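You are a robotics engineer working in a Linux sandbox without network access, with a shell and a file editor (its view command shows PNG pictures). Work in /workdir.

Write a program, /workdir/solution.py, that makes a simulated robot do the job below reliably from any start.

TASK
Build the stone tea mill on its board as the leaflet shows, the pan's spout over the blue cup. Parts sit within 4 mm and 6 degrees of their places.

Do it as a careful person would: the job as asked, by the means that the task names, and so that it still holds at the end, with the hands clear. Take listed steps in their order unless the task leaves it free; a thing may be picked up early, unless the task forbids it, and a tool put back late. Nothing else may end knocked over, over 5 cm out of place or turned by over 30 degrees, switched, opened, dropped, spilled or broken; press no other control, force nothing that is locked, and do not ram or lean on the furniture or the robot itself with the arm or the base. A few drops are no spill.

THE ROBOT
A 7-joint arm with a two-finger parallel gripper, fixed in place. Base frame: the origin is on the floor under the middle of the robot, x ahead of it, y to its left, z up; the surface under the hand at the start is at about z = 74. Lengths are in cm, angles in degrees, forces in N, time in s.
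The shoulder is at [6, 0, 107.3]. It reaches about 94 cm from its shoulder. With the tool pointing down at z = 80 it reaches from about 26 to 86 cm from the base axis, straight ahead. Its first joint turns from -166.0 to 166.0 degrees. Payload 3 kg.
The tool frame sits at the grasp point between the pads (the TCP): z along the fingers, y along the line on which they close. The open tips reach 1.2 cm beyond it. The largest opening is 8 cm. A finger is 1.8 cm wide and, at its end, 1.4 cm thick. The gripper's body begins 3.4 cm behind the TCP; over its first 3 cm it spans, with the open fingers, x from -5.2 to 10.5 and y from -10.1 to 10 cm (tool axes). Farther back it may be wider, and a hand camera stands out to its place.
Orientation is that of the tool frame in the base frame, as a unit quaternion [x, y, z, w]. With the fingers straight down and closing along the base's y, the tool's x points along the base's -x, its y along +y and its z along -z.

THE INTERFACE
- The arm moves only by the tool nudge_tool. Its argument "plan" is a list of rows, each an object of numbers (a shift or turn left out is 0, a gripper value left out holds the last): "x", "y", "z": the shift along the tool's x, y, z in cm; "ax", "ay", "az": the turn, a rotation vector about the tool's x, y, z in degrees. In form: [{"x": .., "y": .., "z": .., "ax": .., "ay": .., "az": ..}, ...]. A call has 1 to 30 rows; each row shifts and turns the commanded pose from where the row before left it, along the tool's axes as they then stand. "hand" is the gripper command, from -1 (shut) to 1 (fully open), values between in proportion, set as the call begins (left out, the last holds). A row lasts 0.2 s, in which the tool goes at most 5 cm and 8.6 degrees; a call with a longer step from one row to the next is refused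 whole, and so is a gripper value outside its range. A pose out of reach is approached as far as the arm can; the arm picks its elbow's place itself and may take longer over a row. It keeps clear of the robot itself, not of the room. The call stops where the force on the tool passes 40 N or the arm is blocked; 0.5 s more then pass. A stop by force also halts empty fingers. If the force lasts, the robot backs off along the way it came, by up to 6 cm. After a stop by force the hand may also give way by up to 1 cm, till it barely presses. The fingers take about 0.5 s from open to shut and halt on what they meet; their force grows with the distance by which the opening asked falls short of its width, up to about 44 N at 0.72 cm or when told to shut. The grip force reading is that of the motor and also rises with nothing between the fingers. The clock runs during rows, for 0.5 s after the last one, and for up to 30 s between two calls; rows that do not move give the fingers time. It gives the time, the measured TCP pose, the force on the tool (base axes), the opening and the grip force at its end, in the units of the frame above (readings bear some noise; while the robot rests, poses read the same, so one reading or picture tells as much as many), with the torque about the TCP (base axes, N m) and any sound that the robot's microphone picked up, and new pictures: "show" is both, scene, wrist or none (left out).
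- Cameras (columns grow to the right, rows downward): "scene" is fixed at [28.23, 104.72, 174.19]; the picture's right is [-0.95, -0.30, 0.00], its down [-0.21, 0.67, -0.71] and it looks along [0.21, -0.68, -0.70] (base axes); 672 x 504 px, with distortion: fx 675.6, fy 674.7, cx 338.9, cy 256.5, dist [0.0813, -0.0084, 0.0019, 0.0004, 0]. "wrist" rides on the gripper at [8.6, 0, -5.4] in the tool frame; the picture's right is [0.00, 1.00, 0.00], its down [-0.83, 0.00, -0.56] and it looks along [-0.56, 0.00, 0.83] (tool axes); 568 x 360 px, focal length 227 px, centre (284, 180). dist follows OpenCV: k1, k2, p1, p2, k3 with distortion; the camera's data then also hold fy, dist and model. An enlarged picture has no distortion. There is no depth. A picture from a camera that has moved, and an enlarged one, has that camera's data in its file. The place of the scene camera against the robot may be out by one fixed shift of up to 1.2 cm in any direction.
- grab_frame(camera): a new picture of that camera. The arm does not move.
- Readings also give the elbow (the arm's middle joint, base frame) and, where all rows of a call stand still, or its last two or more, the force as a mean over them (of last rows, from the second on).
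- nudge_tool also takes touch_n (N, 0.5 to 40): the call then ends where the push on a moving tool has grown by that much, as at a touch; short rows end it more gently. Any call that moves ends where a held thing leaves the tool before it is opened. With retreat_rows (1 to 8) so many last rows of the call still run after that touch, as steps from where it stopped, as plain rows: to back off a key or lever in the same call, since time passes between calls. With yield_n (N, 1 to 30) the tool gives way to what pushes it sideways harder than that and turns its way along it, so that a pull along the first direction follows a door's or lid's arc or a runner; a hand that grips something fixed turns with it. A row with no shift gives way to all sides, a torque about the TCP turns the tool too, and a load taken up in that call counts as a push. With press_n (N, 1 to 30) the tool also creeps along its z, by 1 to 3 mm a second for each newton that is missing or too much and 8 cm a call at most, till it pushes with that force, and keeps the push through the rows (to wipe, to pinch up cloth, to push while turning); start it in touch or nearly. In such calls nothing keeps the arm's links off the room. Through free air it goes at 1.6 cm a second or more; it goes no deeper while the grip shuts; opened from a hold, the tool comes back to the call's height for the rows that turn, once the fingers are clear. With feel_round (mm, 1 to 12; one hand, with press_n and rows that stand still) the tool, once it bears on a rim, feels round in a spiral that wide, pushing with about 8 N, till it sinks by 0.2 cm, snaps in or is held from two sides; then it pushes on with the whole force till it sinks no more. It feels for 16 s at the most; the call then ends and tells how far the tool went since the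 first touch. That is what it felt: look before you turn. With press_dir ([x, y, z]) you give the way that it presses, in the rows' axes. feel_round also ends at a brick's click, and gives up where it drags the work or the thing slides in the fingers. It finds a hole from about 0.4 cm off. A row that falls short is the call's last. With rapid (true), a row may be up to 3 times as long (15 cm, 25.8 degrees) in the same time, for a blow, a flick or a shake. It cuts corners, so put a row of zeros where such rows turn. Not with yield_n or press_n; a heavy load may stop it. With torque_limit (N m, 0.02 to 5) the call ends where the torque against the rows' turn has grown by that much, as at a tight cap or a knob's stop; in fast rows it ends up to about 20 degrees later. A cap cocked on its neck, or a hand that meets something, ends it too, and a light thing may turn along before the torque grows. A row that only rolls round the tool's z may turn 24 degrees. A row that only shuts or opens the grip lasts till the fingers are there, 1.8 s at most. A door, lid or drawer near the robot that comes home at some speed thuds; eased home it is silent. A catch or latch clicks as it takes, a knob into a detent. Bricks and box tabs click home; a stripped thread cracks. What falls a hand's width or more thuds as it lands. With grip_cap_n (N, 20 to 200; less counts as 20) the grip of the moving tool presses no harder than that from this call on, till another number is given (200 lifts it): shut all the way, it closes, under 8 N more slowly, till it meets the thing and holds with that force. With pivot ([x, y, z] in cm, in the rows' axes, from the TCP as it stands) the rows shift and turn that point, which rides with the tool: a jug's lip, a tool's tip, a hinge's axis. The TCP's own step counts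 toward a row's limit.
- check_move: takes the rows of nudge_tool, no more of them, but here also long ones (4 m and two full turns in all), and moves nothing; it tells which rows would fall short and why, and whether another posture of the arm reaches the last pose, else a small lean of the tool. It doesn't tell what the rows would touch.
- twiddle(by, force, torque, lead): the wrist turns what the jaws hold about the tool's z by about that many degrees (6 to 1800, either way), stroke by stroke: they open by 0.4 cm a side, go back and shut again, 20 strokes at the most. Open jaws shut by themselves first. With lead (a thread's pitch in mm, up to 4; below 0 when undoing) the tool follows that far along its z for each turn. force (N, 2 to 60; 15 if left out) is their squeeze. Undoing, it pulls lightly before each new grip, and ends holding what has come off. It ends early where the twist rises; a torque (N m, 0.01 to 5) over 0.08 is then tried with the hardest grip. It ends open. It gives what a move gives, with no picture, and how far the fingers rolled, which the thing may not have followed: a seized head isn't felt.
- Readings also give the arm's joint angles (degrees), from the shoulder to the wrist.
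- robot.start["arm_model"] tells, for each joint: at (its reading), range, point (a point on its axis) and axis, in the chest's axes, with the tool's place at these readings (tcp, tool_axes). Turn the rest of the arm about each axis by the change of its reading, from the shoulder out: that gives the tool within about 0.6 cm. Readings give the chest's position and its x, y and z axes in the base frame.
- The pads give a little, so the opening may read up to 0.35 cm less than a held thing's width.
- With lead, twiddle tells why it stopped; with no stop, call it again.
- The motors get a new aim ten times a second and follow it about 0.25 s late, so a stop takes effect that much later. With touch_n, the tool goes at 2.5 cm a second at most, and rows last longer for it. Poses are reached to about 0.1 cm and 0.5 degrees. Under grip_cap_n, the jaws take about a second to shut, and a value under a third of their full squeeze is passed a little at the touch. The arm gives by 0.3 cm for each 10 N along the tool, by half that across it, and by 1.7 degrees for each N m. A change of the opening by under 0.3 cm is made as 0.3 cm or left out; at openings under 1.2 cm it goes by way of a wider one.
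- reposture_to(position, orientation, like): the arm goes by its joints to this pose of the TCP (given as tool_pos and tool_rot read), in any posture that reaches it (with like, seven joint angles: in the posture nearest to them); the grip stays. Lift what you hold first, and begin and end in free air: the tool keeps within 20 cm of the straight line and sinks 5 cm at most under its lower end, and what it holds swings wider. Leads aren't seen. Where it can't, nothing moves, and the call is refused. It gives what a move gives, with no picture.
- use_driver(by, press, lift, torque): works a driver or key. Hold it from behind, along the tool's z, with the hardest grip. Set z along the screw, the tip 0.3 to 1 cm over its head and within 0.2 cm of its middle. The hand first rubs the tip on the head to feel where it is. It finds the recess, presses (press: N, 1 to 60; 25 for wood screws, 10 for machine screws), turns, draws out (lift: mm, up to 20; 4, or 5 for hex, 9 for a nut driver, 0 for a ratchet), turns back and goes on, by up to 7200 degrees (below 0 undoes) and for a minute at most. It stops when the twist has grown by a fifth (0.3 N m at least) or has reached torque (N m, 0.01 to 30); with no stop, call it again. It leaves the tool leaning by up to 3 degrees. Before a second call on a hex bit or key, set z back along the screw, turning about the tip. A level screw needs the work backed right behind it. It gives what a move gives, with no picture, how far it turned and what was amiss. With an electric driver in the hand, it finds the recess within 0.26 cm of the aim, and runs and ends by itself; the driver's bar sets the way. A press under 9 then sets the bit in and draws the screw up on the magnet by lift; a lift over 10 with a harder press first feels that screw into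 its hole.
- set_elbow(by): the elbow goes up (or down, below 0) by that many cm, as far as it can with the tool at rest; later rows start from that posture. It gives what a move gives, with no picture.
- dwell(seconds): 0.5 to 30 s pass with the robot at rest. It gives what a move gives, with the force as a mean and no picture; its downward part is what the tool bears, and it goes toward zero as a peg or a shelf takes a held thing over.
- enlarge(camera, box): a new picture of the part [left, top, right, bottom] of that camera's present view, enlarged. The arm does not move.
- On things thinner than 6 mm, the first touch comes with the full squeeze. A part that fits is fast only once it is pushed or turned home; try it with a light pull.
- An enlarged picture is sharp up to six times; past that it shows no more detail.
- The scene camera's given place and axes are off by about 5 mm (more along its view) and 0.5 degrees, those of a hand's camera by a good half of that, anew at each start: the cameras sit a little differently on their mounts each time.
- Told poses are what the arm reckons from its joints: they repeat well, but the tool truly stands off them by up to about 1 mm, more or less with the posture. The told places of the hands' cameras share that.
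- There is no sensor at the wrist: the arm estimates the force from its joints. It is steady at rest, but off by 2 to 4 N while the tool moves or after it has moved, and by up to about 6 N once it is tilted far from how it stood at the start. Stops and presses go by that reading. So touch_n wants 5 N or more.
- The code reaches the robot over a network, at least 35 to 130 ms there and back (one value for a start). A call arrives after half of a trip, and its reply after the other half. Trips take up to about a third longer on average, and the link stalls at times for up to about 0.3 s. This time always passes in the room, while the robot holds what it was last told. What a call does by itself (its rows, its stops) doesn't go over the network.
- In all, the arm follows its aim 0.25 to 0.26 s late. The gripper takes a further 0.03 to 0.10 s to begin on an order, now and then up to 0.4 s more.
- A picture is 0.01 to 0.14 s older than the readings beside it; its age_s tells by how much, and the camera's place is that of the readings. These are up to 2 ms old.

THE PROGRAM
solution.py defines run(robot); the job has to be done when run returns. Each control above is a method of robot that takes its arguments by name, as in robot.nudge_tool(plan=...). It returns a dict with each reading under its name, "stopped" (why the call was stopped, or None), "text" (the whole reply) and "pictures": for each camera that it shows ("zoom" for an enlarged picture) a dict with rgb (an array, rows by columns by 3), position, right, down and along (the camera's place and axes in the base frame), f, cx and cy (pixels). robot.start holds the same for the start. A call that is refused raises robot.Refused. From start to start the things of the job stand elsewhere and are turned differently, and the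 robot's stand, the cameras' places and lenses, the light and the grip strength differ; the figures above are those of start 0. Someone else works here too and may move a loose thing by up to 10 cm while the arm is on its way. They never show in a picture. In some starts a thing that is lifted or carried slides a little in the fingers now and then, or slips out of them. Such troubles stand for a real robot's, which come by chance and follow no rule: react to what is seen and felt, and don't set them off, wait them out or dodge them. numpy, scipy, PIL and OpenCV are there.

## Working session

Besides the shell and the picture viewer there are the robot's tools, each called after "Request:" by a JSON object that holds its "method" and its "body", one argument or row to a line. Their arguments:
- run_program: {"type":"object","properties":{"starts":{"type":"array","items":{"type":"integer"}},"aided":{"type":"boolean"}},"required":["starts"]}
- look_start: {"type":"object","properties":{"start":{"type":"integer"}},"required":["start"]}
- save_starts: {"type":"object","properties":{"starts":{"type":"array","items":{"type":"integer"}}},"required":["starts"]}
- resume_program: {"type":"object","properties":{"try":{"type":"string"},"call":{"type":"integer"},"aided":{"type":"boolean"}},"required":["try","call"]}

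Start 0 reads:
time: 0.0
tool_pos: [44.74, -18.81, 108.11]
tool_rot: [0.0, 1.0, 0.0, 0.0]
wrist_force: [0.0, 0.0, 0.0]
torque: [0.0, 0.0, 0.0]
grip_width: 8.0
finger_force: 0.0
joint angles: [-4.6, -22.1, -19.8, 139.0, -8.3, 62.2, -19.1]
elbow: [1.1, -2.4, 139.48]
chest position: [-0.01, 0.01, 107.29]
chest axes: [[1.0, 0.0, 0.0], [0.0, 1.0, 0.0], [0.0, 0.0, 1.0]]
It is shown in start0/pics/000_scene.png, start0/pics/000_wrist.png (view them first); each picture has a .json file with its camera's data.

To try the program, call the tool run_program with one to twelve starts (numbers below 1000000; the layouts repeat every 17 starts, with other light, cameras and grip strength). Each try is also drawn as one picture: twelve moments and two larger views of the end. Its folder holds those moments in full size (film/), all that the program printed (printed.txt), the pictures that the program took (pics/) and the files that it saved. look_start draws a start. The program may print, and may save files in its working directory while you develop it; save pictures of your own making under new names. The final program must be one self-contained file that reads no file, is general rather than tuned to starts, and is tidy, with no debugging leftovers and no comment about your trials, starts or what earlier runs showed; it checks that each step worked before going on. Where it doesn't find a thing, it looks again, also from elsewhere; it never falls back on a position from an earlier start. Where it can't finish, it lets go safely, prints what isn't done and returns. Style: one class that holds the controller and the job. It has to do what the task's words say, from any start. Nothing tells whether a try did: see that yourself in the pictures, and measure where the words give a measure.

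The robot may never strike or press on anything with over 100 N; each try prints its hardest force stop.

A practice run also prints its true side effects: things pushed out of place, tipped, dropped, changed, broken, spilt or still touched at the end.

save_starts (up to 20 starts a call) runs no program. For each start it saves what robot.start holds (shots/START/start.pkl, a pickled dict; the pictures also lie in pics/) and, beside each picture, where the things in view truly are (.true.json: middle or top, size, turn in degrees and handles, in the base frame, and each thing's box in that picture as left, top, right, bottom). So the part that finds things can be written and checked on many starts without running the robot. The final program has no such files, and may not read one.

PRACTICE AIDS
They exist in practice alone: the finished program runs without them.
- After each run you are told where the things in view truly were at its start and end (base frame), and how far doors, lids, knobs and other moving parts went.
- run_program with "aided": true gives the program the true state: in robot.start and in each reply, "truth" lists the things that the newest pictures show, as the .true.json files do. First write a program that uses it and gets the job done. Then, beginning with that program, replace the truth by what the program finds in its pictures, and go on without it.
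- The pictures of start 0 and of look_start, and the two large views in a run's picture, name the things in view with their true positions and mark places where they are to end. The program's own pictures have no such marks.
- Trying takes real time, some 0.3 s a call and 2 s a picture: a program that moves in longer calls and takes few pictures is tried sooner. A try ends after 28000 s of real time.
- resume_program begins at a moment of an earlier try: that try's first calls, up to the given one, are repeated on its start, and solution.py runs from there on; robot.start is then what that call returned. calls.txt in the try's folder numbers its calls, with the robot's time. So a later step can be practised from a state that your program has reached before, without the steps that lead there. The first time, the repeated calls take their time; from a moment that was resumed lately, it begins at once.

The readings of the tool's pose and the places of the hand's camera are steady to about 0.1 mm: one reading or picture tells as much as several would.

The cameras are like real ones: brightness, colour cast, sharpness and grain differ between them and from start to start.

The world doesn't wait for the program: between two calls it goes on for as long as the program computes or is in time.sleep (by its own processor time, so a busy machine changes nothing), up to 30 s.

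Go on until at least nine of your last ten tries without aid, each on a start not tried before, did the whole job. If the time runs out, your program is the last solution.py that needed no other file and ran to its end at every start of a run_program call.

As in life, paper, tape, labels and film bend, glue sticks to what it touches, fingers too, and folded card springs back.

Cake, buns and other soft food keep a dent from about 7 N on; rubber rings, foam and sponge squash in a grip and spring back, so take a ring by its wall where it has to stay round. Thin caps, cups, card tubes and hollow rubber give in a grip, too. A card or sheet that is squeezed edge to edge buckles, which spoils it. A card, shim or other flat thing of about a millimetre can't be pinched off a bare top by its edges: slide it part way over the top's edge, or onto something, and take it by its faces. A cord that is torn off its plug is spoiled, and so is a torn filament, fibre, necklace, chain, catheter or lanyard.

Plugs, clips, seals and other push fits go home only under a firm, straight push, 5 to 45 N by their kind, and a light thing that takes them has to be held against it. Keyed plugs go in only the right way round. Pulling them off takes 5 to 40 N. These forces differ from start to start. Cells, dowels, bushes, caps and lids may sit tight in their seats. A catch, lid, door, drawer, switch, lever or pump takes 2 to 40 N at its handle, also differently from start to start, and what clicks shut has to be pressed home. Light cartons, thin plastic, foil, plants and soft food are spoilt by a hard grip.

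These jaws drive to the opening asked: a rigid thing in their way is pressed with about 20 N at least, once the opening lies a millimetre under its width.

```bash
cd /workdir; ls -laR . | head -50; cat start0/pics/*.json; nproc; python3 --version
```

```text
.:
total 16
drwxr-xr-x  4 agent agent 4096 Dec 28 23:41 .
drwxr-xr-x 22 root  root  4096 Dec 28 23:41 ..
drwxr-xr-x  2 agent agent 4096 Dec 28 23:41 pics
drwxr-xr-x  3 agent agent 4096 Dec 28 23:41 start0

./pics:
total 8
drwxr-xr-x 2 agent agent 4096 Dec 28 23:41 .
drwxr-xr-x 4 agent agent 4096 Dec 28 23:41 ..

./start0:
total 12
drwxr-xr-x 3 agent agent 4096 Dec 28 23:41 .
drwxr-xr-x 4 agent agent 4096 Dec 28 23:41 ..
drwxr-xr-x 2 agent agent 4096 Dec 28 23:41 pics

./start0/pics:
total 768
drwxr-xr-x 2 agent agent   4096 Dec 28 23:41 .
drwxr-xr-x 3 agent agent   4096 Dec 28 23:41 ..
-rw-r--r-- 1 agent agent    275 Jan  1  1970 000_scene.json
-rw-r--r-- 1 agent agent 465152 Jan  1  1970 000_scene.png
-rw-r--r-- 1 agent agent    193 Jan  1  1970 000_wrist.json
-rw-r--r-- 1 agent agent 301977 Jan  1  1970 000_wrist.png
{"position": [28.23, 104.72, 174.19], "right": [-0.9543, -0.2988, 0.0], "down": [-0.2106, 0.6725, -0.7095], "along": [0.212, -0.6771, -0.7047], "f": 675.6, "cx": 338.9, "cy": 256.5, "fy": 674.7, "dist": [0.0813, -0.0084, 0.0019, 0.0004, 0], "model": "radial", "age_s": 0.047}{"position": [36.03, -18.8, 113.6], "right": [-0.0005, 1.0, 0.0011], "down": [0.8277, -0.0002, 0.5612], "along": [0.5612, 0.0012, -0.8277], "f": 226.8, "cx": 284.0, "cy": 180.0, "age_s": 0.047}2
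Python 3.13.15
```

View /workdir/start0/pics/000_scene.png

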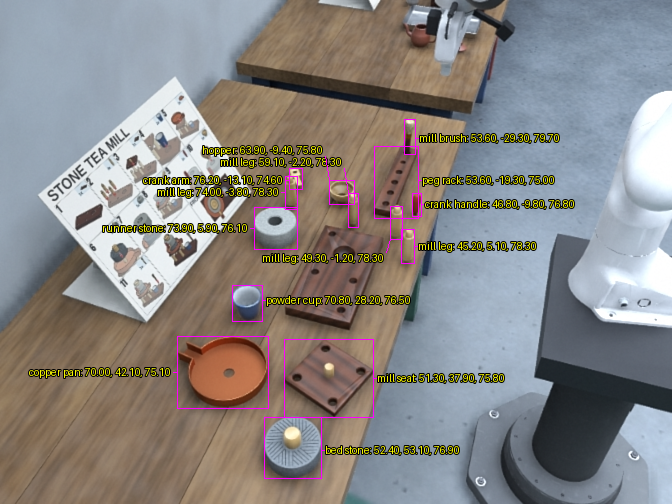

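View /workdir/start0/pics/000_wrist.png

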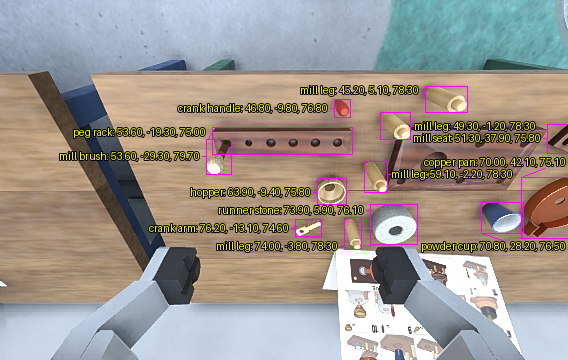

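Request:
{"method": "save_starts", "body": {
  "starts": [0,1,2,3,4,5,6,7,8,9,10,11,12,13,14,15,16]
}}

```text
shots/0: start.pkl, pics/000_scene.true.json, pics/000_wrist.true.json
shots/1: start.pkl, pics/000_scene.true.json, pics/000_wrist.true.json
shots/2: start.pkl, pics/000_scene.true.json, pics/000_wrist.true.json
shots/3: start.pkl, pics/000_scene.true.json, pics/000_wrist.true.json
shots/4: start.pkl, pics/000_scene.true.json, pics/000_wrist.true.json
shots/5: start.pkl, pics/000_scene.true.json, pics/000_wrist.true.json
shots/6: start.pkl, pics/000_scene.true.json, pics/000_wrist.true.json
shots/7: start.pkl, pics/000_scene.true.json, pics/000_wrist.true.json
shots/8: start.pkl, pics/000_scene.true.json, pics/000_wrist.true.json
shots/9: start.pkl, pics/000_scene.true.json, pics/000_wrist.true.json
shots/10: start.pkl, pics/000_scene.true.json, pics/000_wrist.true.json
shots/11: start.pkl, pics/000_scene.true.json, pics/000_wrist.true.json
shots/12: start.pkl, pics/000_scene.true.json, pics/000_wrist.true.json
shots/13: start.pkl, pics/000_scene.true.json, pics/000_wrist.true.json
shots/14: start.pkl, pics/000_scene.true.json, pics/000_wrist.true.json
shots/15: start.pkl, pics/000_scene.true.json, pics/000_wrist.true.json
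shots/16: start.pkl, pics/000_scene.true.json, pics/000_wrist.true.json
```

```bash
cd /workdir; cat > solution.py <<'E'
import pickle
def run(robot):
    print(robot.start.keys())
    print(robot.start['text'])
    print(robot.start.get('truth'))
    print(robot.start['arm_model'])
    r=robot.enlarge(camera='scene',box=[30,70,270,330])
    print(r['text'])
    for b in ([30,150,150,260],[100,70,220,180],[80,210,200,325],[140,130,260,240],[270,210,400,340],[170,325,280,420],[275,330,385,420],[250,405,340,490],[240,160,370,260],[360,110,440,270]):
        r=robot.enlarge(camera='scene',box=b)
    print(r['pictures']['zoom']['rgb'].shape)
E
```

```text
(no output)
```

Request:
{"method": "run_program", "body": {
  "starts": [0],
  "aided": true
}}

```text
start 0: the program ran to its end; ended at 2 s after 11 calls; force stops 0; side effects: none; picture: runs/002_start0/film.png
truly, at the start (base frame, cm): mill leg middle [74.0, -3.8, 78.3], turned -165.0 degrees; mill leg middle [59.1, -2.2, 78.3], turned 147.0 degrees; mill leg middle [45.2, 5.1, 78.3], turned -104.0 degrees; mill leg middle [49.3, -1.2, 78.3], turned -112.0 degrees; powder cup middle [70.8, 28.2, 76.5], turned -42.0 degrees; mill seat middle [51.3, 37.9, 75.8], turned -20.0 degrees; copper pan middle [70.0, 42.1, 75.1], turned -9.0 degrees; bed stone middle [52.4, 53.1, 76.9], turned -114.0 degrees; runner stone middle [73.9, 5.9, 76.1], turned -18.0 degrees; crank arm middle [76.2, -13.1, 74.6], turned -57.0 degrees; crank handle middle [46.8, -9.8, 76.8], turned 1.0 degrees; hopper middle [63.9, -9.4, 75.8], turned 20.0 degrees; mill brush middle [53.6, -29.3, 79.7], turned -90.0 degrees; peg rack middle [53.6, -19.3, 75.0], turned -90.0 degrees
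truly, at the end (base frame, cm): mill leg middle [74.0, -3.8, 78.3], turned -165.0 degrees; mill leg middle [59.1, -2.2, 78.3], turned 147.0 degrees; mill leg middle [45.2, 5.1, 78.3], turned -104.0 degrees; mill leg middle [49.3, -1.2, 78.3], turned -112.0 degrees; powder cup middle [70.8, 28.2, 76.5], turned -42.0 degrees; mill seat middle [51.3, 37.9, 75.8], turned -20.0 degrees; copper pan middle [70.0, 42.1, 75.1], turned -9.0 degrees; bed stone middle [52.4, 53.1, 76.9], turned -114.0 degrees; runner stone middle [73.9, 5.9, 76.1], turned -18.0 degrees; crank arm middle [76.2, -13.1, 74.6], turned -57.0 degrees; crank handle middle [46.8, -9.8, 76.8], turned 1.0 degrees; hopper middle [63.9, -9.4, 75.8], turned 20.0 degrees; mill brush middle [53.6, -29.3, 79.7], turned -90.0 degrees; peg rack middle [53.6, -19.3, 75.0], turned -90.0 degrees
, 'foot_top_z': [74.0, 82.6]}, {'name': 'mill leg', 'centre': [59.1, -2.2, 78.3], 'size': [2.3, 2.3, 8.6], 'yaw': 147.0, 'tilt': 0, 'foot_top_z': [74.0, 82.6]}, {'name': 'mill leg', 'centre': [45.2, 5.1, 78.3], 'size': [2.3, 2.3, 8.6], 'yaw': -104.0, 'tilt': 0, 'foot_top_z': [74.0, 82.6]}, {'name': 'mill leg', 'centre': [49.3, -1.2, 78.3], 'size': [2.3, 2.3, 8.6], 'yaw': -112.0, 'tilt': 0, 'foot_top_z': [74.0, 82.6]}, {'name': 'powder cup', 'centre': [70.8, 28.2, 76.5], 'size': [5.6, 5.5, 5.1], 'yaw': -42.0, 'tilt': 0, 'foot_top_z': [74.0, 79.1]}, {'name': 'mill seat', 'centre': [51.3, 37.9, 75.8], 'size': [11.2, 11.2, 3.6], 'yaw': -20.0, 'tilt': 0, 'foot_top_z': [74.0, 77.6]}, {'name': 'copper pan', 'centre': [70.0, 42.1, 75.1], 'size': [16.6, 13.6, 2.2], 'yaw': -9.0, 'tilt': 0, 'foot_top_z': [74.0, 76.2]}, {'name': 'bed stone', 'centre': [52.4, 53.1, 76.9], 'size': [9.0, 9.0, 5.7], 'yaw': -114.0, 'tilt': 0, 'foot_top_z': [74.0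, 79.7]}, {'name': 'runner stone', 'centre': [73.9, 5.9, 76.1], 'size': [9.0, 9.0, 4.2], 'yaw': -18.0, 'tilt': 0, 'foot_top_z': [74.0, 78.2]}, {'name': 'crank arm', 'centre': [76.2, -13.1, 74.6], 'size': [6.5, 2.2, 1.2], 'yaw': -57.0, 'tilt': 0, 'foot_top_z': [74.0, 75.2]}, {'name': 'crank handle', 'centre': [46.8, -9.8, 76.8], 'size': [1.9, 1.9, 5.6], 'yaw': 1.0, 'tilt': 0, 'foot_top_z': [74.0, 79.6]}, {'name': 'hopper', 'centre': [63.9, -9.4, 75.8], 'size': [5.6, 5.6, 3.6], 'yaw': 20.0, 'tilt': 0, 'foot_top_z': [74.0, 77.6]}, {'name': 'mill brush', 'centre': [53.6, -29.3, 79.7], 'size': [2.4, 2.4, 10.3], 'yaw': -90.0, 'tilt': 0, 'foot_top_z': [74.6, 84.9]}, {'name': 'peg rack', 'centre': [53.6, -19.3, 75.0], 'size': [24.4, 4.4, 2.0], 'yaw': -90.0, 'tilt': 0, 'foot_top_z': [74.0, 76.0]}]
{'at': [-4.57, -22.07, -19.8, 138.95, -8.27, 62.16, -19.12], 'range': [[-164.0, 164.0], [-99.0, 99.0], [-164.0, 164.0], [6.0, 174.0], [-164.0, 164.0], [-33.0, 179.0], [-209.0, 119.0]], 'point': [[6.0, 0.0, 0.0], [6.0, 0.0, 0.0], [-5.83, 0.95, 29.29], [1.11, -2.41, 32.2], [36.41, -15.91, 21.5], [36.41, -15.91, 21.5], [44.73, -18.8, 10.8]], 'axis': [[0.0, 0.0, 1.0], [0.0797, 0.9968, 0.0], [-0.3745, 0.0299, 0.9267], [0.3878, 0.9129, 0.1272], [0.8355, -0.2899, -0.4668], [0.3278, 0.9448, 0.0], [0.0003, -0.0001, -1.0]], 'slides': [False, False, False, False, False, False, False], 'tcp': [44.73, -18.8, 0.8], 'tool_axes': [[-1.0, 0.0002, -0.0003], [0.0002, 1.0, -0.0001], [0.0003, -0.0001, -1.0]]}
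1.95 times; it has an f, cx and cy of its own
(506, 672, 3)
```

```bash
cd /workdir; ls -R runs/002_start0; head -c 3000 runs/002_start0/printed.txt; cat shots/0/pics/000_scene.true.json; cat runs/002_start0/calls.txt
```

```text
runs/002_start0:
calls.txt
film
film.png
pics
printed.txt
solution.py

runs/002_start0/film:
00_0s.png
01_0s.png
02_0s.png
03_0s.png
04_0s.png
05_0s.png
06_2s.png
07_2s.png
08_2s.png
09_2s.png
10_2s.png
11_2s.png

runs/002_start0/pics:
000_scene.json
000_scene.png
000_wrist.json
000_wrist.png
001_zoom.json
001_zoom.png
002_zoom.json
002_zoom.png
003_zoom.json
003_zoom.png
004_zoom.json
004_zoom.png
005_zoom.json
005_zoom.png
006_zoom.json
006_zoom.png
007_zoom.json
007_zoom.png
008_zoom.json
008_zoom.png
009_zoom.json
009_zoom.png
010_zoom.json
010_zoom.png
011_zoom.json
011_zoom.png
dict_keys(['stopped', 'text', 'time', 'tool_pos', 'tool_rot', 'wrist_force', 'torque', 'grip_width', 'finger_force', 'joint angles', 'elbow', 'chest position', 'chest axes', 'truth', 'pictures', 'arm_model'])
time: 0.0
tool_pos: [44.74, -18.81, 108.11]
tool_rot: [0.0, 1.0, 0.0, 0.0]
wrist_force: [0.0, 0.0, 0.0]
torque: [0.0, 0.0, 0.0]
grip_width: 8.0
finger_force: 0.0
joint angles: [-4.6, -22.1, -19.8, 139.0, -8.3, 62.2, -19.1]
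elbow: [1.1, -2.4, 139.48]
chest position: [-0.01, 0.01, 107.29]
chest axes: [[1.0, 0.0, 0.0], [0.0, 1.0, 0.0], [0.0, 0.0, 1.0]]
[{'name': 'mill leg', 'centre': [74.0, -3.8, 78.3], 'size': [2.3, 2.3, 8.6], 'yaw': -165.0, 'tilt': 0, 'foot_top_z': [74.0, 82.6]}, {'name': 'mill leg', 'centre': [59.1, -2.2, 78.3], 'size': [2.3, 2.3, 8.6], 'yaw': 147.0, 'tilt': 0, 'foot_top_z': [74.0, 82.6]}, {'name': 'mill leg', 'centre': [45.2, 5.1, 78.3], 'size': [2.3, 2.3, 8.6], 'yaw': -104.0, 'tilt': 0, 'foot_top_z': [74.0, 82.6]}, {'name': 'mill leg', 'centre': [49.3, -1.2, 78.3], 'size': [2.3, 2.3, 8.6], 'yaw': -112.0, 'tilt': 0, 'foot_top_z': [74.0, 82.6]}, {'name': 'powder cup', 'centre': [70.8, 28.2, 76.5], 'size': [5.6, 5.5, 5.1], 'yaw': -42.0, 'tilt': 0, 'foot_top_z': [74.0, 79.1]}, {'name': 'mill seat', 'centre': [51.3, 37.9, 75.8], 'size': [11.2, 11.2, 3.6], 'yaw': -20.0, 'tilt': 0, 'foot_top_z': [74.0, 77.6]}, {'name': 'copper pan', 'centre': [70.0, 42.1, 75.1], 'size': [16.6, 13.6, 2.2], 'yaw': -9.0, 'tilt': 0, 'foot_top_z': [74.0, 76.2]}, {'name': 'bed stone', 'centre': [52.4, 53.1, 76.9], 'size': [9.0, 9.0, 5.7], 'yaw': -114.0, 'tilt': 0, 'foot_top_z': [74.0, 79.7]}, {'name': 'runner stone', 'centre': [73.9, 5.9, 76.1], 'size': [9.0, 9.0, 4.2], 'yaw': -18.0, 'tilt': 0, 'foot_top_z': [74.0, 78.2]}, {'name': 'crank arm', 'centre': [76.2, -13.1, 74.6], 'size': [6.5, 2.2, 1.2], 'yaw': -57.0, 'tilt': 0, 'foot_top_z': [74.0, 75.2]}, {'name': 'crank handle', 'centre': [46.8, -9.8, 76.8], 'size': [1.9, 1.9, 5.6], 'yaw': 1.0, 'tilt': 0, 'foot_top_z': [74.0, 79.6]}, {'name': 'hopper', 'centre': [63.9, -9.4, 75.8], 'size': [5.6, 5.6, 3.6], 'yaw': 20.0, 'tilt': 0, 'foot_top_z': [74.0, 77.6]}, {'name': 'mill brush', 'centre': [53.6, -29.3, 79.7], 'size': [2.4, 2.4, 10.3], 'yaw': -90.0, 'tilt':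 0, 'foot_top_z': [74.6, 84.9]}, {'name': 'peg rack', 'centre': [53.6, -19.3, 75.0], 'size': [24.4, 4.4, 2.0], 'yaw': -90.0, 'tilt': 0, 'foot_top_z': [74.0, 76.0]}]
{'at': [-4.57, -22.07, -19.8, 138.95, -8.27, 62.16, -19.12], 'range': [[-164.0, 164.0], [-99.0, 99.0], [-164.0, 164.0], [6.0, 174.0], [-164.0, 164.0], [-33.0, 179.0], [-209.0, 119.0]], 'point': [[6.0, 0.0, 0.0], [6.0, 0.0, 0.0], [-5.83, 0.95, 29.29], [1.11, -2.41, 32.2], [36.41, -15.91, 21.5], [36.41, -15.91, 21.5], [44.73, -18.8, 10.8]], 'axis': [[0.0, 0.0, 1.0], [0.0797, 0.9968, 0.0], [-0.3745, 0.0299, 0.9267], [0.3878, 0.9129, 0.1272], [0.8355, -0.2899, -0.4668], [0.3278, 0.9448, 0.0], [0.0003, -0.0001, -1.0]], 'slides': [False, False, False, False, False, False, False], 'tcp': [44.73, {"time_s": 0.0, "things": [{"name": "mill leg", "centre": [74.0, -3.8, 78.3], "size": [2.3, 2.3, 8.6], "yaw": -165.0, "tilt": 0, "foot_top_z": [74.0, 82.6], "box": [285, 176, 297, 209]}, {"name": "mill leg", "centre": [59.1, -2.2, 78.3], "size": [2.3, 2.3, 8.6], "yaw": 147.0, "tilt": 0, "foot_top_z": [74.0, 82.6], "box": [348, 193, 358, 227]}, {"name": "mill leg", "centre": [45.2, 5.1, 78.3], "size": [2.3, 2.3, 8.6], "yaw": -104.0, "tilt": 0, "foot_top_z": [74.0, 82.6], "box": [401, 229, 414, 263]}, {"name": "mill leg", "centre": [49.3, -1.2, 78.3], "size": [2.3, 2.3, 8.6], "yaw": -112.0, "tilt": 0, "foot_top_z": [74.0, 82.6], "box": [390, 206, 402, 239]}, {"name": "powder cup", "centre": [70.8, 28.2, 76.5], "size": [5.6, 5.5, 5.1], "yaw": -42.0, "tilt": 0, "foot_top_z": [74.0, 79.1], "box": [232, 285, 262, 321]}, {"name": "mill seat", "centre": [51.3, 37.9, 75.8], "size": [11.2, 11.2, 3.6], "yaw": -20.0, "tilt": 0, "foot_top_z": [74.0, 77.6], "box": [284, 339, 373, 417]}, {"name": "copper pan", "centre": [70.0, 42.1, 75.1],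 "size": [16.6, 13.6, 2.2], "yaw": -9.0, "tilt": 0, "foot_top_z": [74.0, 76.2], "box": [177, 336, 268, 408]}, {"name": "bed stone", "centre": [52.4, 53.1, 76.9], "size": [9.0, 9.0, 5.7], "yaw": -114.0, "tilt": 0, "foot_top_z": [74.0, 79.7], "box": [264, 417, 321, 478]}, {"name": "runner stone", "centre": [73.9, 5.9, 76.1], "size": [9.0, 9.0, 4.2], "yaw": -18.0, "tilt": 0, "foot_top_z": [74.0, 78.2], "box": [254, 207, 297, 249]}, {"name": "crank arm", "centre": [76.2, -13.1, 74.6], "size": [6.5, 2.2, 1.2], "yaw": -57.0, "tilt": 0, "foot_top_z": [74.0, 75.2], "box": [289, 168, 302, 189]}, {"name": "crank handle", "centre": [46.8, -9.8, 76.8], "size": [1.9, 1.9, 5.6], "yaw": 1.0, "tilt": 0, "foot_top_z": [74.0, 79.6], "box": [412, 193, 421, 216]}, {"name": "hopper", "centre": [63.9, -9.4, 75.8], "size": [5.6, 5.6, 3.6], "yaw": 20.0, "tilt": 0, "foot_top_z": [74.0, 77.6], "box": [329, 180, 354, 204]}, {"name": "mill brush", "centre": [53.6, -29.3, 79.7], "size": [2.4, 2.4, 10.3], "yaw": -90.0, "tilt": 0, "foot_top_z": [74.6, 84.9], "box": [404, 119, 415, 154]}, {"name": "peg rack", "centre": [53.6, -19.3, 75.0], "size": [24.4, 4.4, 2.0], "yaw": -90.0, "tilt": 0, "foot_top_z": [74.0, 76.0], "box": [374, 146, 418, 218]}]}1 0.1 s enlarge
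2 0.2 s enlarge
3 0.3 s enlarge
4 0.5 s enlarge
5 0.6 s enlarge
6 0.8 s enlarge
7 0.9 s enlarge
8 1.0 s enlarge
9 1.2 s enlarge
10 1.4 s enlarge
11 1.5 s enlarge
```

View /workdir/runs/002_start0/film.png

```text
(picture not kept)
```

View /workdir/runs/002_start0/pics/001_zoom.png

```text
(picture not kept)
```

```bash
cd /workdir; cat > mont.py <<'E'
import sys
from PIL import Image, ImageDraw
def mont(files,out,cols=3,w=None):
    ims=[Image.open(f).convert('RGB') for f in files]
    if w: ims=[i.resize((w,int(i.height*w/i.width)),Image.LANCZOS) for i in ims]
    W=max(i.width for i in ims);H=max(i.height for i in ims)
    rows=(len(ims)+cols-1)//cols
    m=Image.new('RGB',(W*cols,H*rows))
    for k,i in enumerate(ims):
        d=ImageDraw.Draw(i); d.text((2,2),'/'.join(files[k].split('/')[-3:]),fill=(255,255,0))
        m.paste(i,((k%cols)*W,(k//cols)*H))
    m.save(out)
if __name__=='__main__':
    mont(sys.argv[4:],sys.argv[1],int(sys.argv[2]),int(sys.argv[3]) or None)
E
P=runs/002_start0/pics; python3 mont.py m.png 2 0 $P/00[2-5]_zoom.png; python3 mont.py m2.png 3 0 $P/00[6-9]_zoom.png $P/01[01]_zoom.png
```

```text
(no output)
```

View /workdir/m.png

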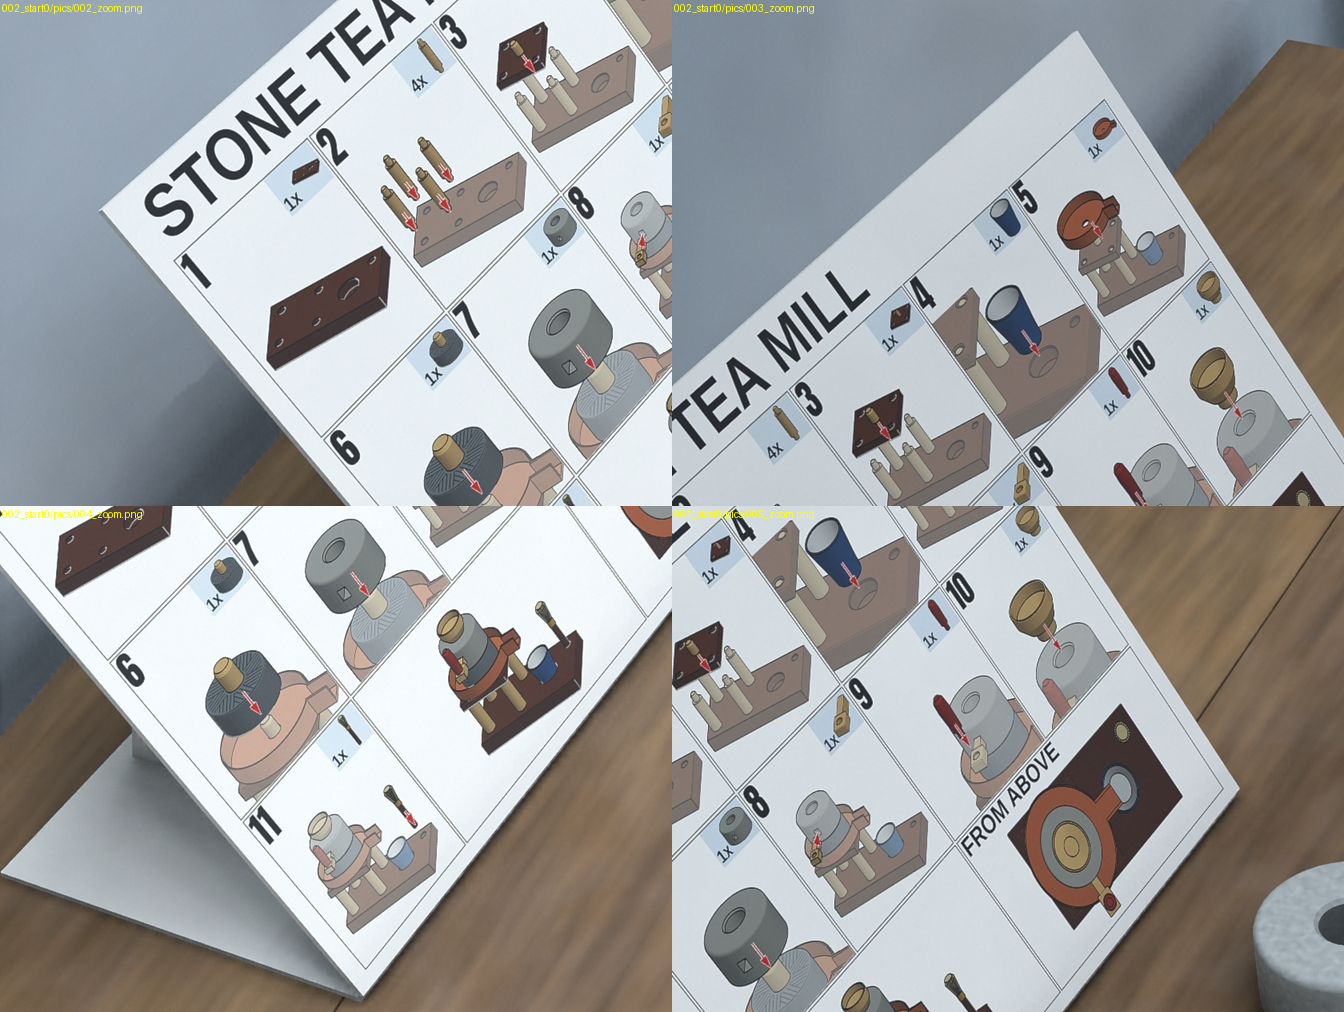

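View /workdir/m2.png

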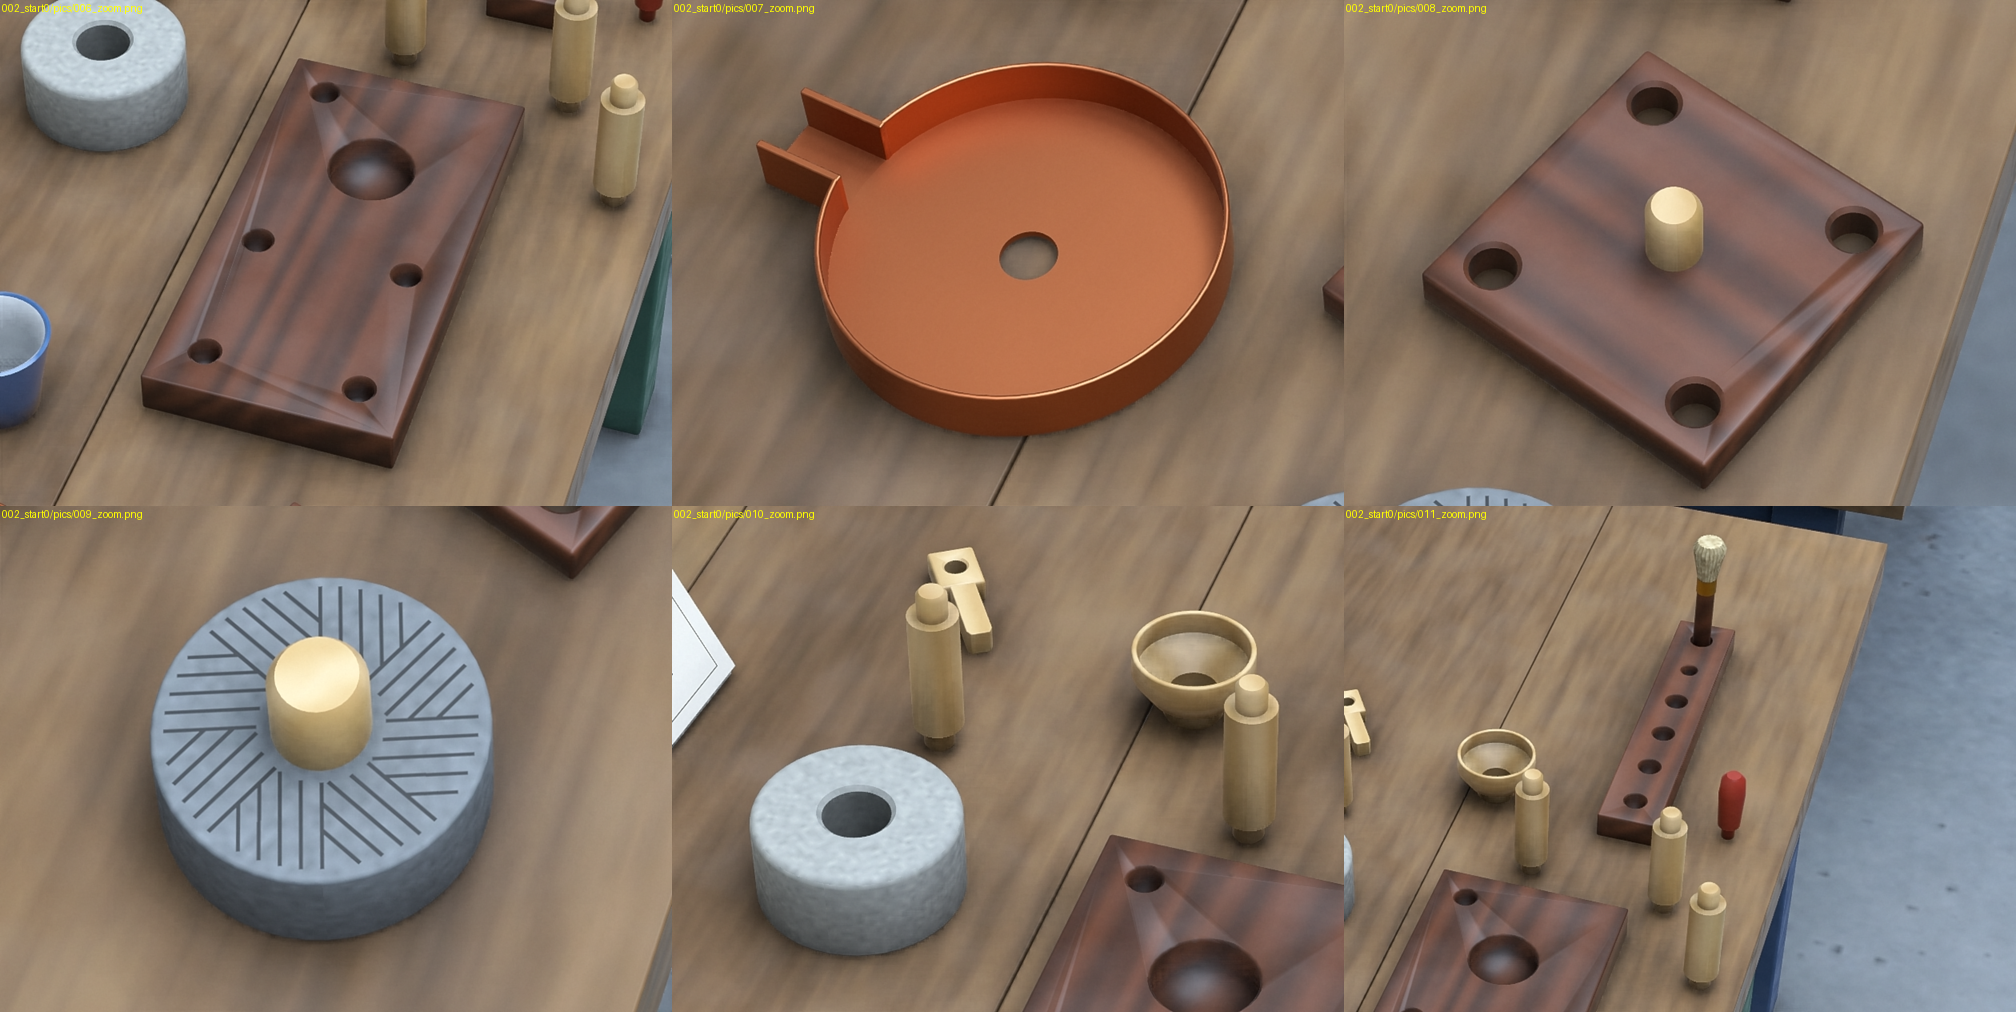

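```bash
cd /workdir; python3 mont.py m.png 3 0 shots/{1,2,3,4,5,6,7,8,9}/pics/000_scene.png; python3 mont.py m2.png 3 0 shots/{10,11,12,13,14,15,16}/pics/000_scene.png
python3 - <<'E'
import json,pickle
for s in range(17):
    st=pickle.load(open(f'shots/{s}/start.pkl','rb'))
    t=json.load(open(f'shots/{s}/pics/000_scene.true.json'))['things']
    t2=json.load(open(f'shots/{s}/pics/000_wrist.true.json'))['things']
    seen={(x['name'],tuple(x['centre'])) for x in t}
    ex=[x for x in t2 if (x['name'],tuple(x['centre'])) not in seen]
    print(s,st['tool_pos'],st['chest position'],[round(v,1) for v in st['pictures']['scene']['position']],len(t),len(ex))
    print('   ','; '.join(f"{x['name'].split()[-1] if x['name'].split()[-1]!='stone' else x['name'].split()[0]} {x['centre'][0]:.0f},{x['centre'][1]:.0f},{x['foot_top_z'][0]} {x['yaw']:.0f}" for x in t+ex))
E
```

```text
0 [44.74, -18.81, 108.11] [-0.01, 0.01, 107.29] [np.float64(28.2), np.float64(104.7), np.float64(174.2)] 14 0
    leg 74,-4,74.0 -165; leg 59,-2,74.0 147; leg 45,5,74.0 -104; leg 49,-1,74.0 -112; cup 71,28,74.0 -42; seat 51,38,74.0 -20; pan 70,42,74.0 -9; bed 52,53,74.0 -114; runner 74,6,74.0 -18; arm 76,-13,74.0 -57; handle 47,-10,74.0 1; hopper 64,-9,74.0 20; brush 54,-29,74.6 -90; rack 54,-19,74.0 -90
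1 [54.42, 5.58, 103.7] [-0.01, -0.01, 107.29] [np.float64(-60.8), np.float64(66.6), np.float64(186.2)] 14 0
    leg 30,28,74.0 -163; leg 66,45,74.0 150; leg 65,35,74.0 25; leg 52,38,74.0 -41; cup 12,51,74.0 -7; seat 5,62,74.0 -132; pan 22,68,74.0 -125; bed -8,74,74.0 135; runner 48,47,74.0 -73; arm 61,42,74.0 -47; handle 45,32,74.0 -121; hopper 51,22,74.0 -74; brush 51,11,74.6 -42; rack 44,18,74.0 -42
2 [35.51, 30.71, 108.1] [-0.01, 0.01, 107.3] [np.float64(-58.7), np.float64(20.9), np.float64(138.1)] 15 0
    leg 45,39,74.0 -95; leg 54,42,74.0 67; leg 49,68,74.0 108; leg 58,56,74.0 75; cup -20,67,74.0 56; seat 2,48,74.0 -1; pan -2,65,74.0 92; bed -18,48,74.0 -158; runner 47,59,74.0 -82; arm 34,64,74.0 32; handle 49,73,74.0 50; hopper 29,72,74.0 173; brush 64,46,74.6 0; board 26,52,74.0 0; rack 54,46,74.0 0
3 [51.75, -3.21, 107.69] [0.0, 0.02, 107.3] [np.float64(-33.8), np.float64(56.8), np.float64(164.2)] 14 0
    leg 31,22,74.0 -165; leg 34,18,74.0 -22; leg 54,33,74.0 24; leg 21,30,74.0 -132; cup 6,72,74.0 67; seat 7,54,74.0 128; pan 23,63,74.0 153; bed -7,65,74.0 63; runner 48,24,74.0 -132; arm 62,40,74.0 -17; handle 44,7,74.0 -86; hopper 61,21,74.0 39; brush 53,7,74.6 -43; rack 45,14,74.0 -43
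4 [41.56, 22.26, 103.3] [-0.01, 0.0, 107.29] [np.float64(-29.4), np.float64(66.9), np.float64(163.9)] 15 0
    leg 34,61,74.0 148; leg 34,51,74.0 56; leg 54,45,74.0 136; leg 42,52,74.0 -171; cup -7,79,74.0 142; seat 1,59,74.0 -31; pan 16,70,74.0 75; bed -13,68,74.0 -132; runner 42,31,74.0 -110; arm 40,47,74.0 114; handle 50,38,74.0 -51; hopper 62,45,74.0 133; brush 46,12,74.6 -49; rack 39,19,74.0 -49; board 24,44,74.0 -45
5 [47.64, 17.29, 103.73] [-0.0, 0.0, 107.32] [np.float64(-52.3), np.float64(58.0), np.float64(152.6)] 15 0
    leg 49,27,74.0 64; leg 33,56,74.0 -136; leg 54,33,74.0 10; leg 42,8,74.0 108; cup 2,83,74.0 -173; seat 5,53,74.0 -36; pan 18,68,74.0 110; bed -3,63,74.0 51; runner 67,33,74.0 -74; arm 50,42,74.0 80; handle 35,16,74.0 -45; hopper 57,22,74.0 100; brush 53,7,74.6 -45; rack 46,14,74.0 -45; board 27,40,74.0 -45
6 [41.77, 13.07, 103.12] [0.01, 0.01, 107.31] [np.float64(-92.8), np.float64(68.0), np.float64(205.1)] 15 0
    leg 36,29,74.0 -50; leg 51,45,74.0 139; leg 54,41,74.0 -26; leg 60,32,74.0 -158; cup 48,63,74.0 135; seat 11,62,74.0 16; pan 26,74,74.0 35; bed 6,81,74.0 142; runner 68,29,74.0 145; arm 55,53,74.0 -155; handle 64,22,74.0 -23; hopper 60,46,74.0 62; brush 63,11,74.6 -50; rack 56,18,74.0 -50; board 38,44,74.0 -45
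7 [37.9, 41.22, 98.99] [-0.0, 0.01, 107.28] [np.float64(52.4), np.float64(-63.8), np.float64(212.5)] 15 0
    leg 54,43,74.0 145; leg 23,53,74.0 -19; leg 42,24,74.0 -154; leg 70,52,74.0 31; seat 52,56,74.0 -31; pan 30,70,74.0 75; bed 5,74,74.0 115; runner 55,31,74.0 -129; arm 60,41,74.0 42; handle 67,33,74.0 1; hopper 75,32,74.0 61; brush 60,12,74.6 -45; board 38,44,74.0 -45; rack 53,19,74.0 -45; leaflet 59,76,74.0 -43
8 [27.67, 46.58, 105.35] [-0.01, 0.0, 107.3] [np.float64(-43.1), np.float64(76.8), np.float64(140.6)] 15 0
    leg 41,56,74.0 166; leg 59,36,74.0 -74; leg 16,43,74.0 67; leg 69,41,74.0 -43; cup 6,83,74.0 171; seat 11,55,74.0 -43; pan 23,70,74.0 75; bed 1,66,74.0 64; runner 48,34,74.0 47; arm 60,44,74.0 -88; handle 49,47,74.0 -111; hopper 58,23,74.0 153; brush 58,10,74.6 -48; board 31,44,74.0 -45; leaflet 54,74,74.0 -38
9 [41.16, 25.62, 106.46] [-0.0, -0.0, 107.32] [np.float64(19.4), np.float64(103.8), np.float64(138.5)] 14 0
    leg 32,10,74.0 -15; leg 46,0,74.0 36; leg 50,-9,74.0 -24; leg 45,-5,74.0 -172; cup 50,64,74.0 -20; seat 37,47,74.0 1; pan 56,43,74.0 30; bed 37,66,74.0 -178; runner 58,-2,74.0 -4; arm 56,28,74.0 168; handle 57,-13,74.0 -132; hopper 66,-12,74.0 169; brush 36,-19,74.6 -90; board 42,19,74.0 -90
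10 [40.3, 27.12, 100.49] [-0.02, -0.01, 107.3] [np.float64(-64.3), np.float64(49.6), np.float64(182.1)] 15 0
    leg 14,40,74.0 119; leg 49,34,74.0 -81; leg 58,40,74.0 132; leg 48,26,74.0 114; cup 12,78,74.0 170; seat 8,52,74.0 -134; pan 23,63,74.0 74; bed -2,63,74.0 140; runner 39,49,74.0 122; arm 67,32,74.0 80; handle 30,20,74.0 -54; hopper 55,22,74.0 -92; brush 56,7,74.6 -24; board 31,37,74.0 -45; rack 47,11,74.0 -24
11 [45.02, 3.27, 108.92] [-0.0, -0.0, 107.31] [np.float64(-3.5), np.float64(-47.6), np.float64(165.0)] 14 0
    leg 50,-31,74.0 -180; leg 57,-34,74.0 -151; leg 39,-4,74.0 -127; leg 17,-28,74.0 -142; cup 78,-9,74.0 42; seat 57,2,74.0 -76; pan 66,-18,74.0 -136; bed 70,19,74.0 -10; runner 35,-35,74.0 -142; arm 37,-56,74.0 46; handle 17,-36,74.8 -142; hopper 22,-43,74.0 -136; brush 14,-38,74.6 -142; board 44,-16,74.0 -135
12 [1.18, 49.55, 98.25] [-0.0, 0.03, 107.3] [np.float64(51.2), np.float64(-24.9), np.float64(138.1)] 14 0
    leg 38,52,74.0 155; leg 34,47,74.0 62; leg 29,45,74.0 166; leg 39,29,74.0 29; cup -6,56,74.0 -20; seat 25,57,74.0 -107; pan 7,67,74.0 68; bed -15,72,74.0 6; runner 53,32,74.0 -37; arm 33,34,74.0 111; handle 40,39,74.0 8; hopper 44,23,74.0 -56; brush 41,8,74.6 -42; board 16,44,74.0 -45
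13 [25.47, 46.19, 101.79] [-0.02, 0.03, 107.29] [np.float64(23.3), np.float64(-29.5), np.float64(144.2)] 16 0
    leg 48,41,74.0 -132; leg 35,6,74.0 -115; leg 22,20,74.0 42; leg 48,33,74.0 -97; cup 2,82,74.0 35; seat 29,54,74.0 -178; pan 13,67,74.0 56; bed -15,70,74.0 -29; runner 40,27,74.0 -126; arm 42,37,74.0 126; handle 52,36,74.0 63; hopper 46,17,74.0 -24; brush 42,8,74.6 -49; board 20,40,74.0 -45; leaflet 52,60,74.0 -47; rack 36,15,74.0 -49
14 [36.29, 39.14, 101.23] [-0.0, -0.0, 107.31] [np.float64(32.0), np.float64(-41.4), np.float64(138.0)] 16 0
    leg 55,32,74.0 152; leg 29,24,74.0 155; leg 26,54,74.0 7; leg 14,30,74.0 -172; cup 0,52,74.0 -119; seat -9,60,74.0 139; pan 13,67,74.0 77; bed -17,77,74.0 -50; runner 39,30,74.0 77; arm 46,43,74.0 150; handle 24,22,74.0 -83; hopper 52,24,74.0 -123; brush 45,4,74.6 -55; board 20,40,74.0 -45; leaflet 51,61,74.0 -44; rack 39,12,74.0 -55
15 [21.47, 36.53, 104.9] [-0.02, 0.01, 107.31] [np.float64(-44.8), np.float64(96.7), np.float64(141.8)] 15 0
    leg 38,62,74.0 38; leg 30,60,74.0 139; leg 28,38,74.0 -161; leg 49,43,74.0 57; cup 6,43,74.0 11; seat 2,66,74.0 -44; pan 10,83,74.0 117; bed -15,78,74.0 142; runner 37,42,74.0 -143; arm 25,64,74.0 60; handle 20,31,74.0 93; hopper 42,33,74.0 48; brush 41,16,74.6 -47; board 16,51,74.0 -45; rack 34,23,74.0 -47
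16 [34.21, -26.94, 104.28] [-0.0, -0.0, 107.31] [np.float64(9.9), np.float64(73.8), np.float64(163.7)] 14 0
    leg 67,-2,74.0 -130; leg 53,-3,74.0 94; leg 52,-19,74.0 -152; leg 64,5,74.0 -178; cup 69,56,74.0 89; seat 48,40,74.0 -85; pan 66,40,74.0 45; bed 55,65,74.0 64; runner 63,-18,74.0 -89; arm 41,10,74.0 -102; handle 70,7,74.0 -167; hopper 73,-14,74.0 165; brush 46,-24,74.6 -90; rack 46,-14,74.0 -90
```

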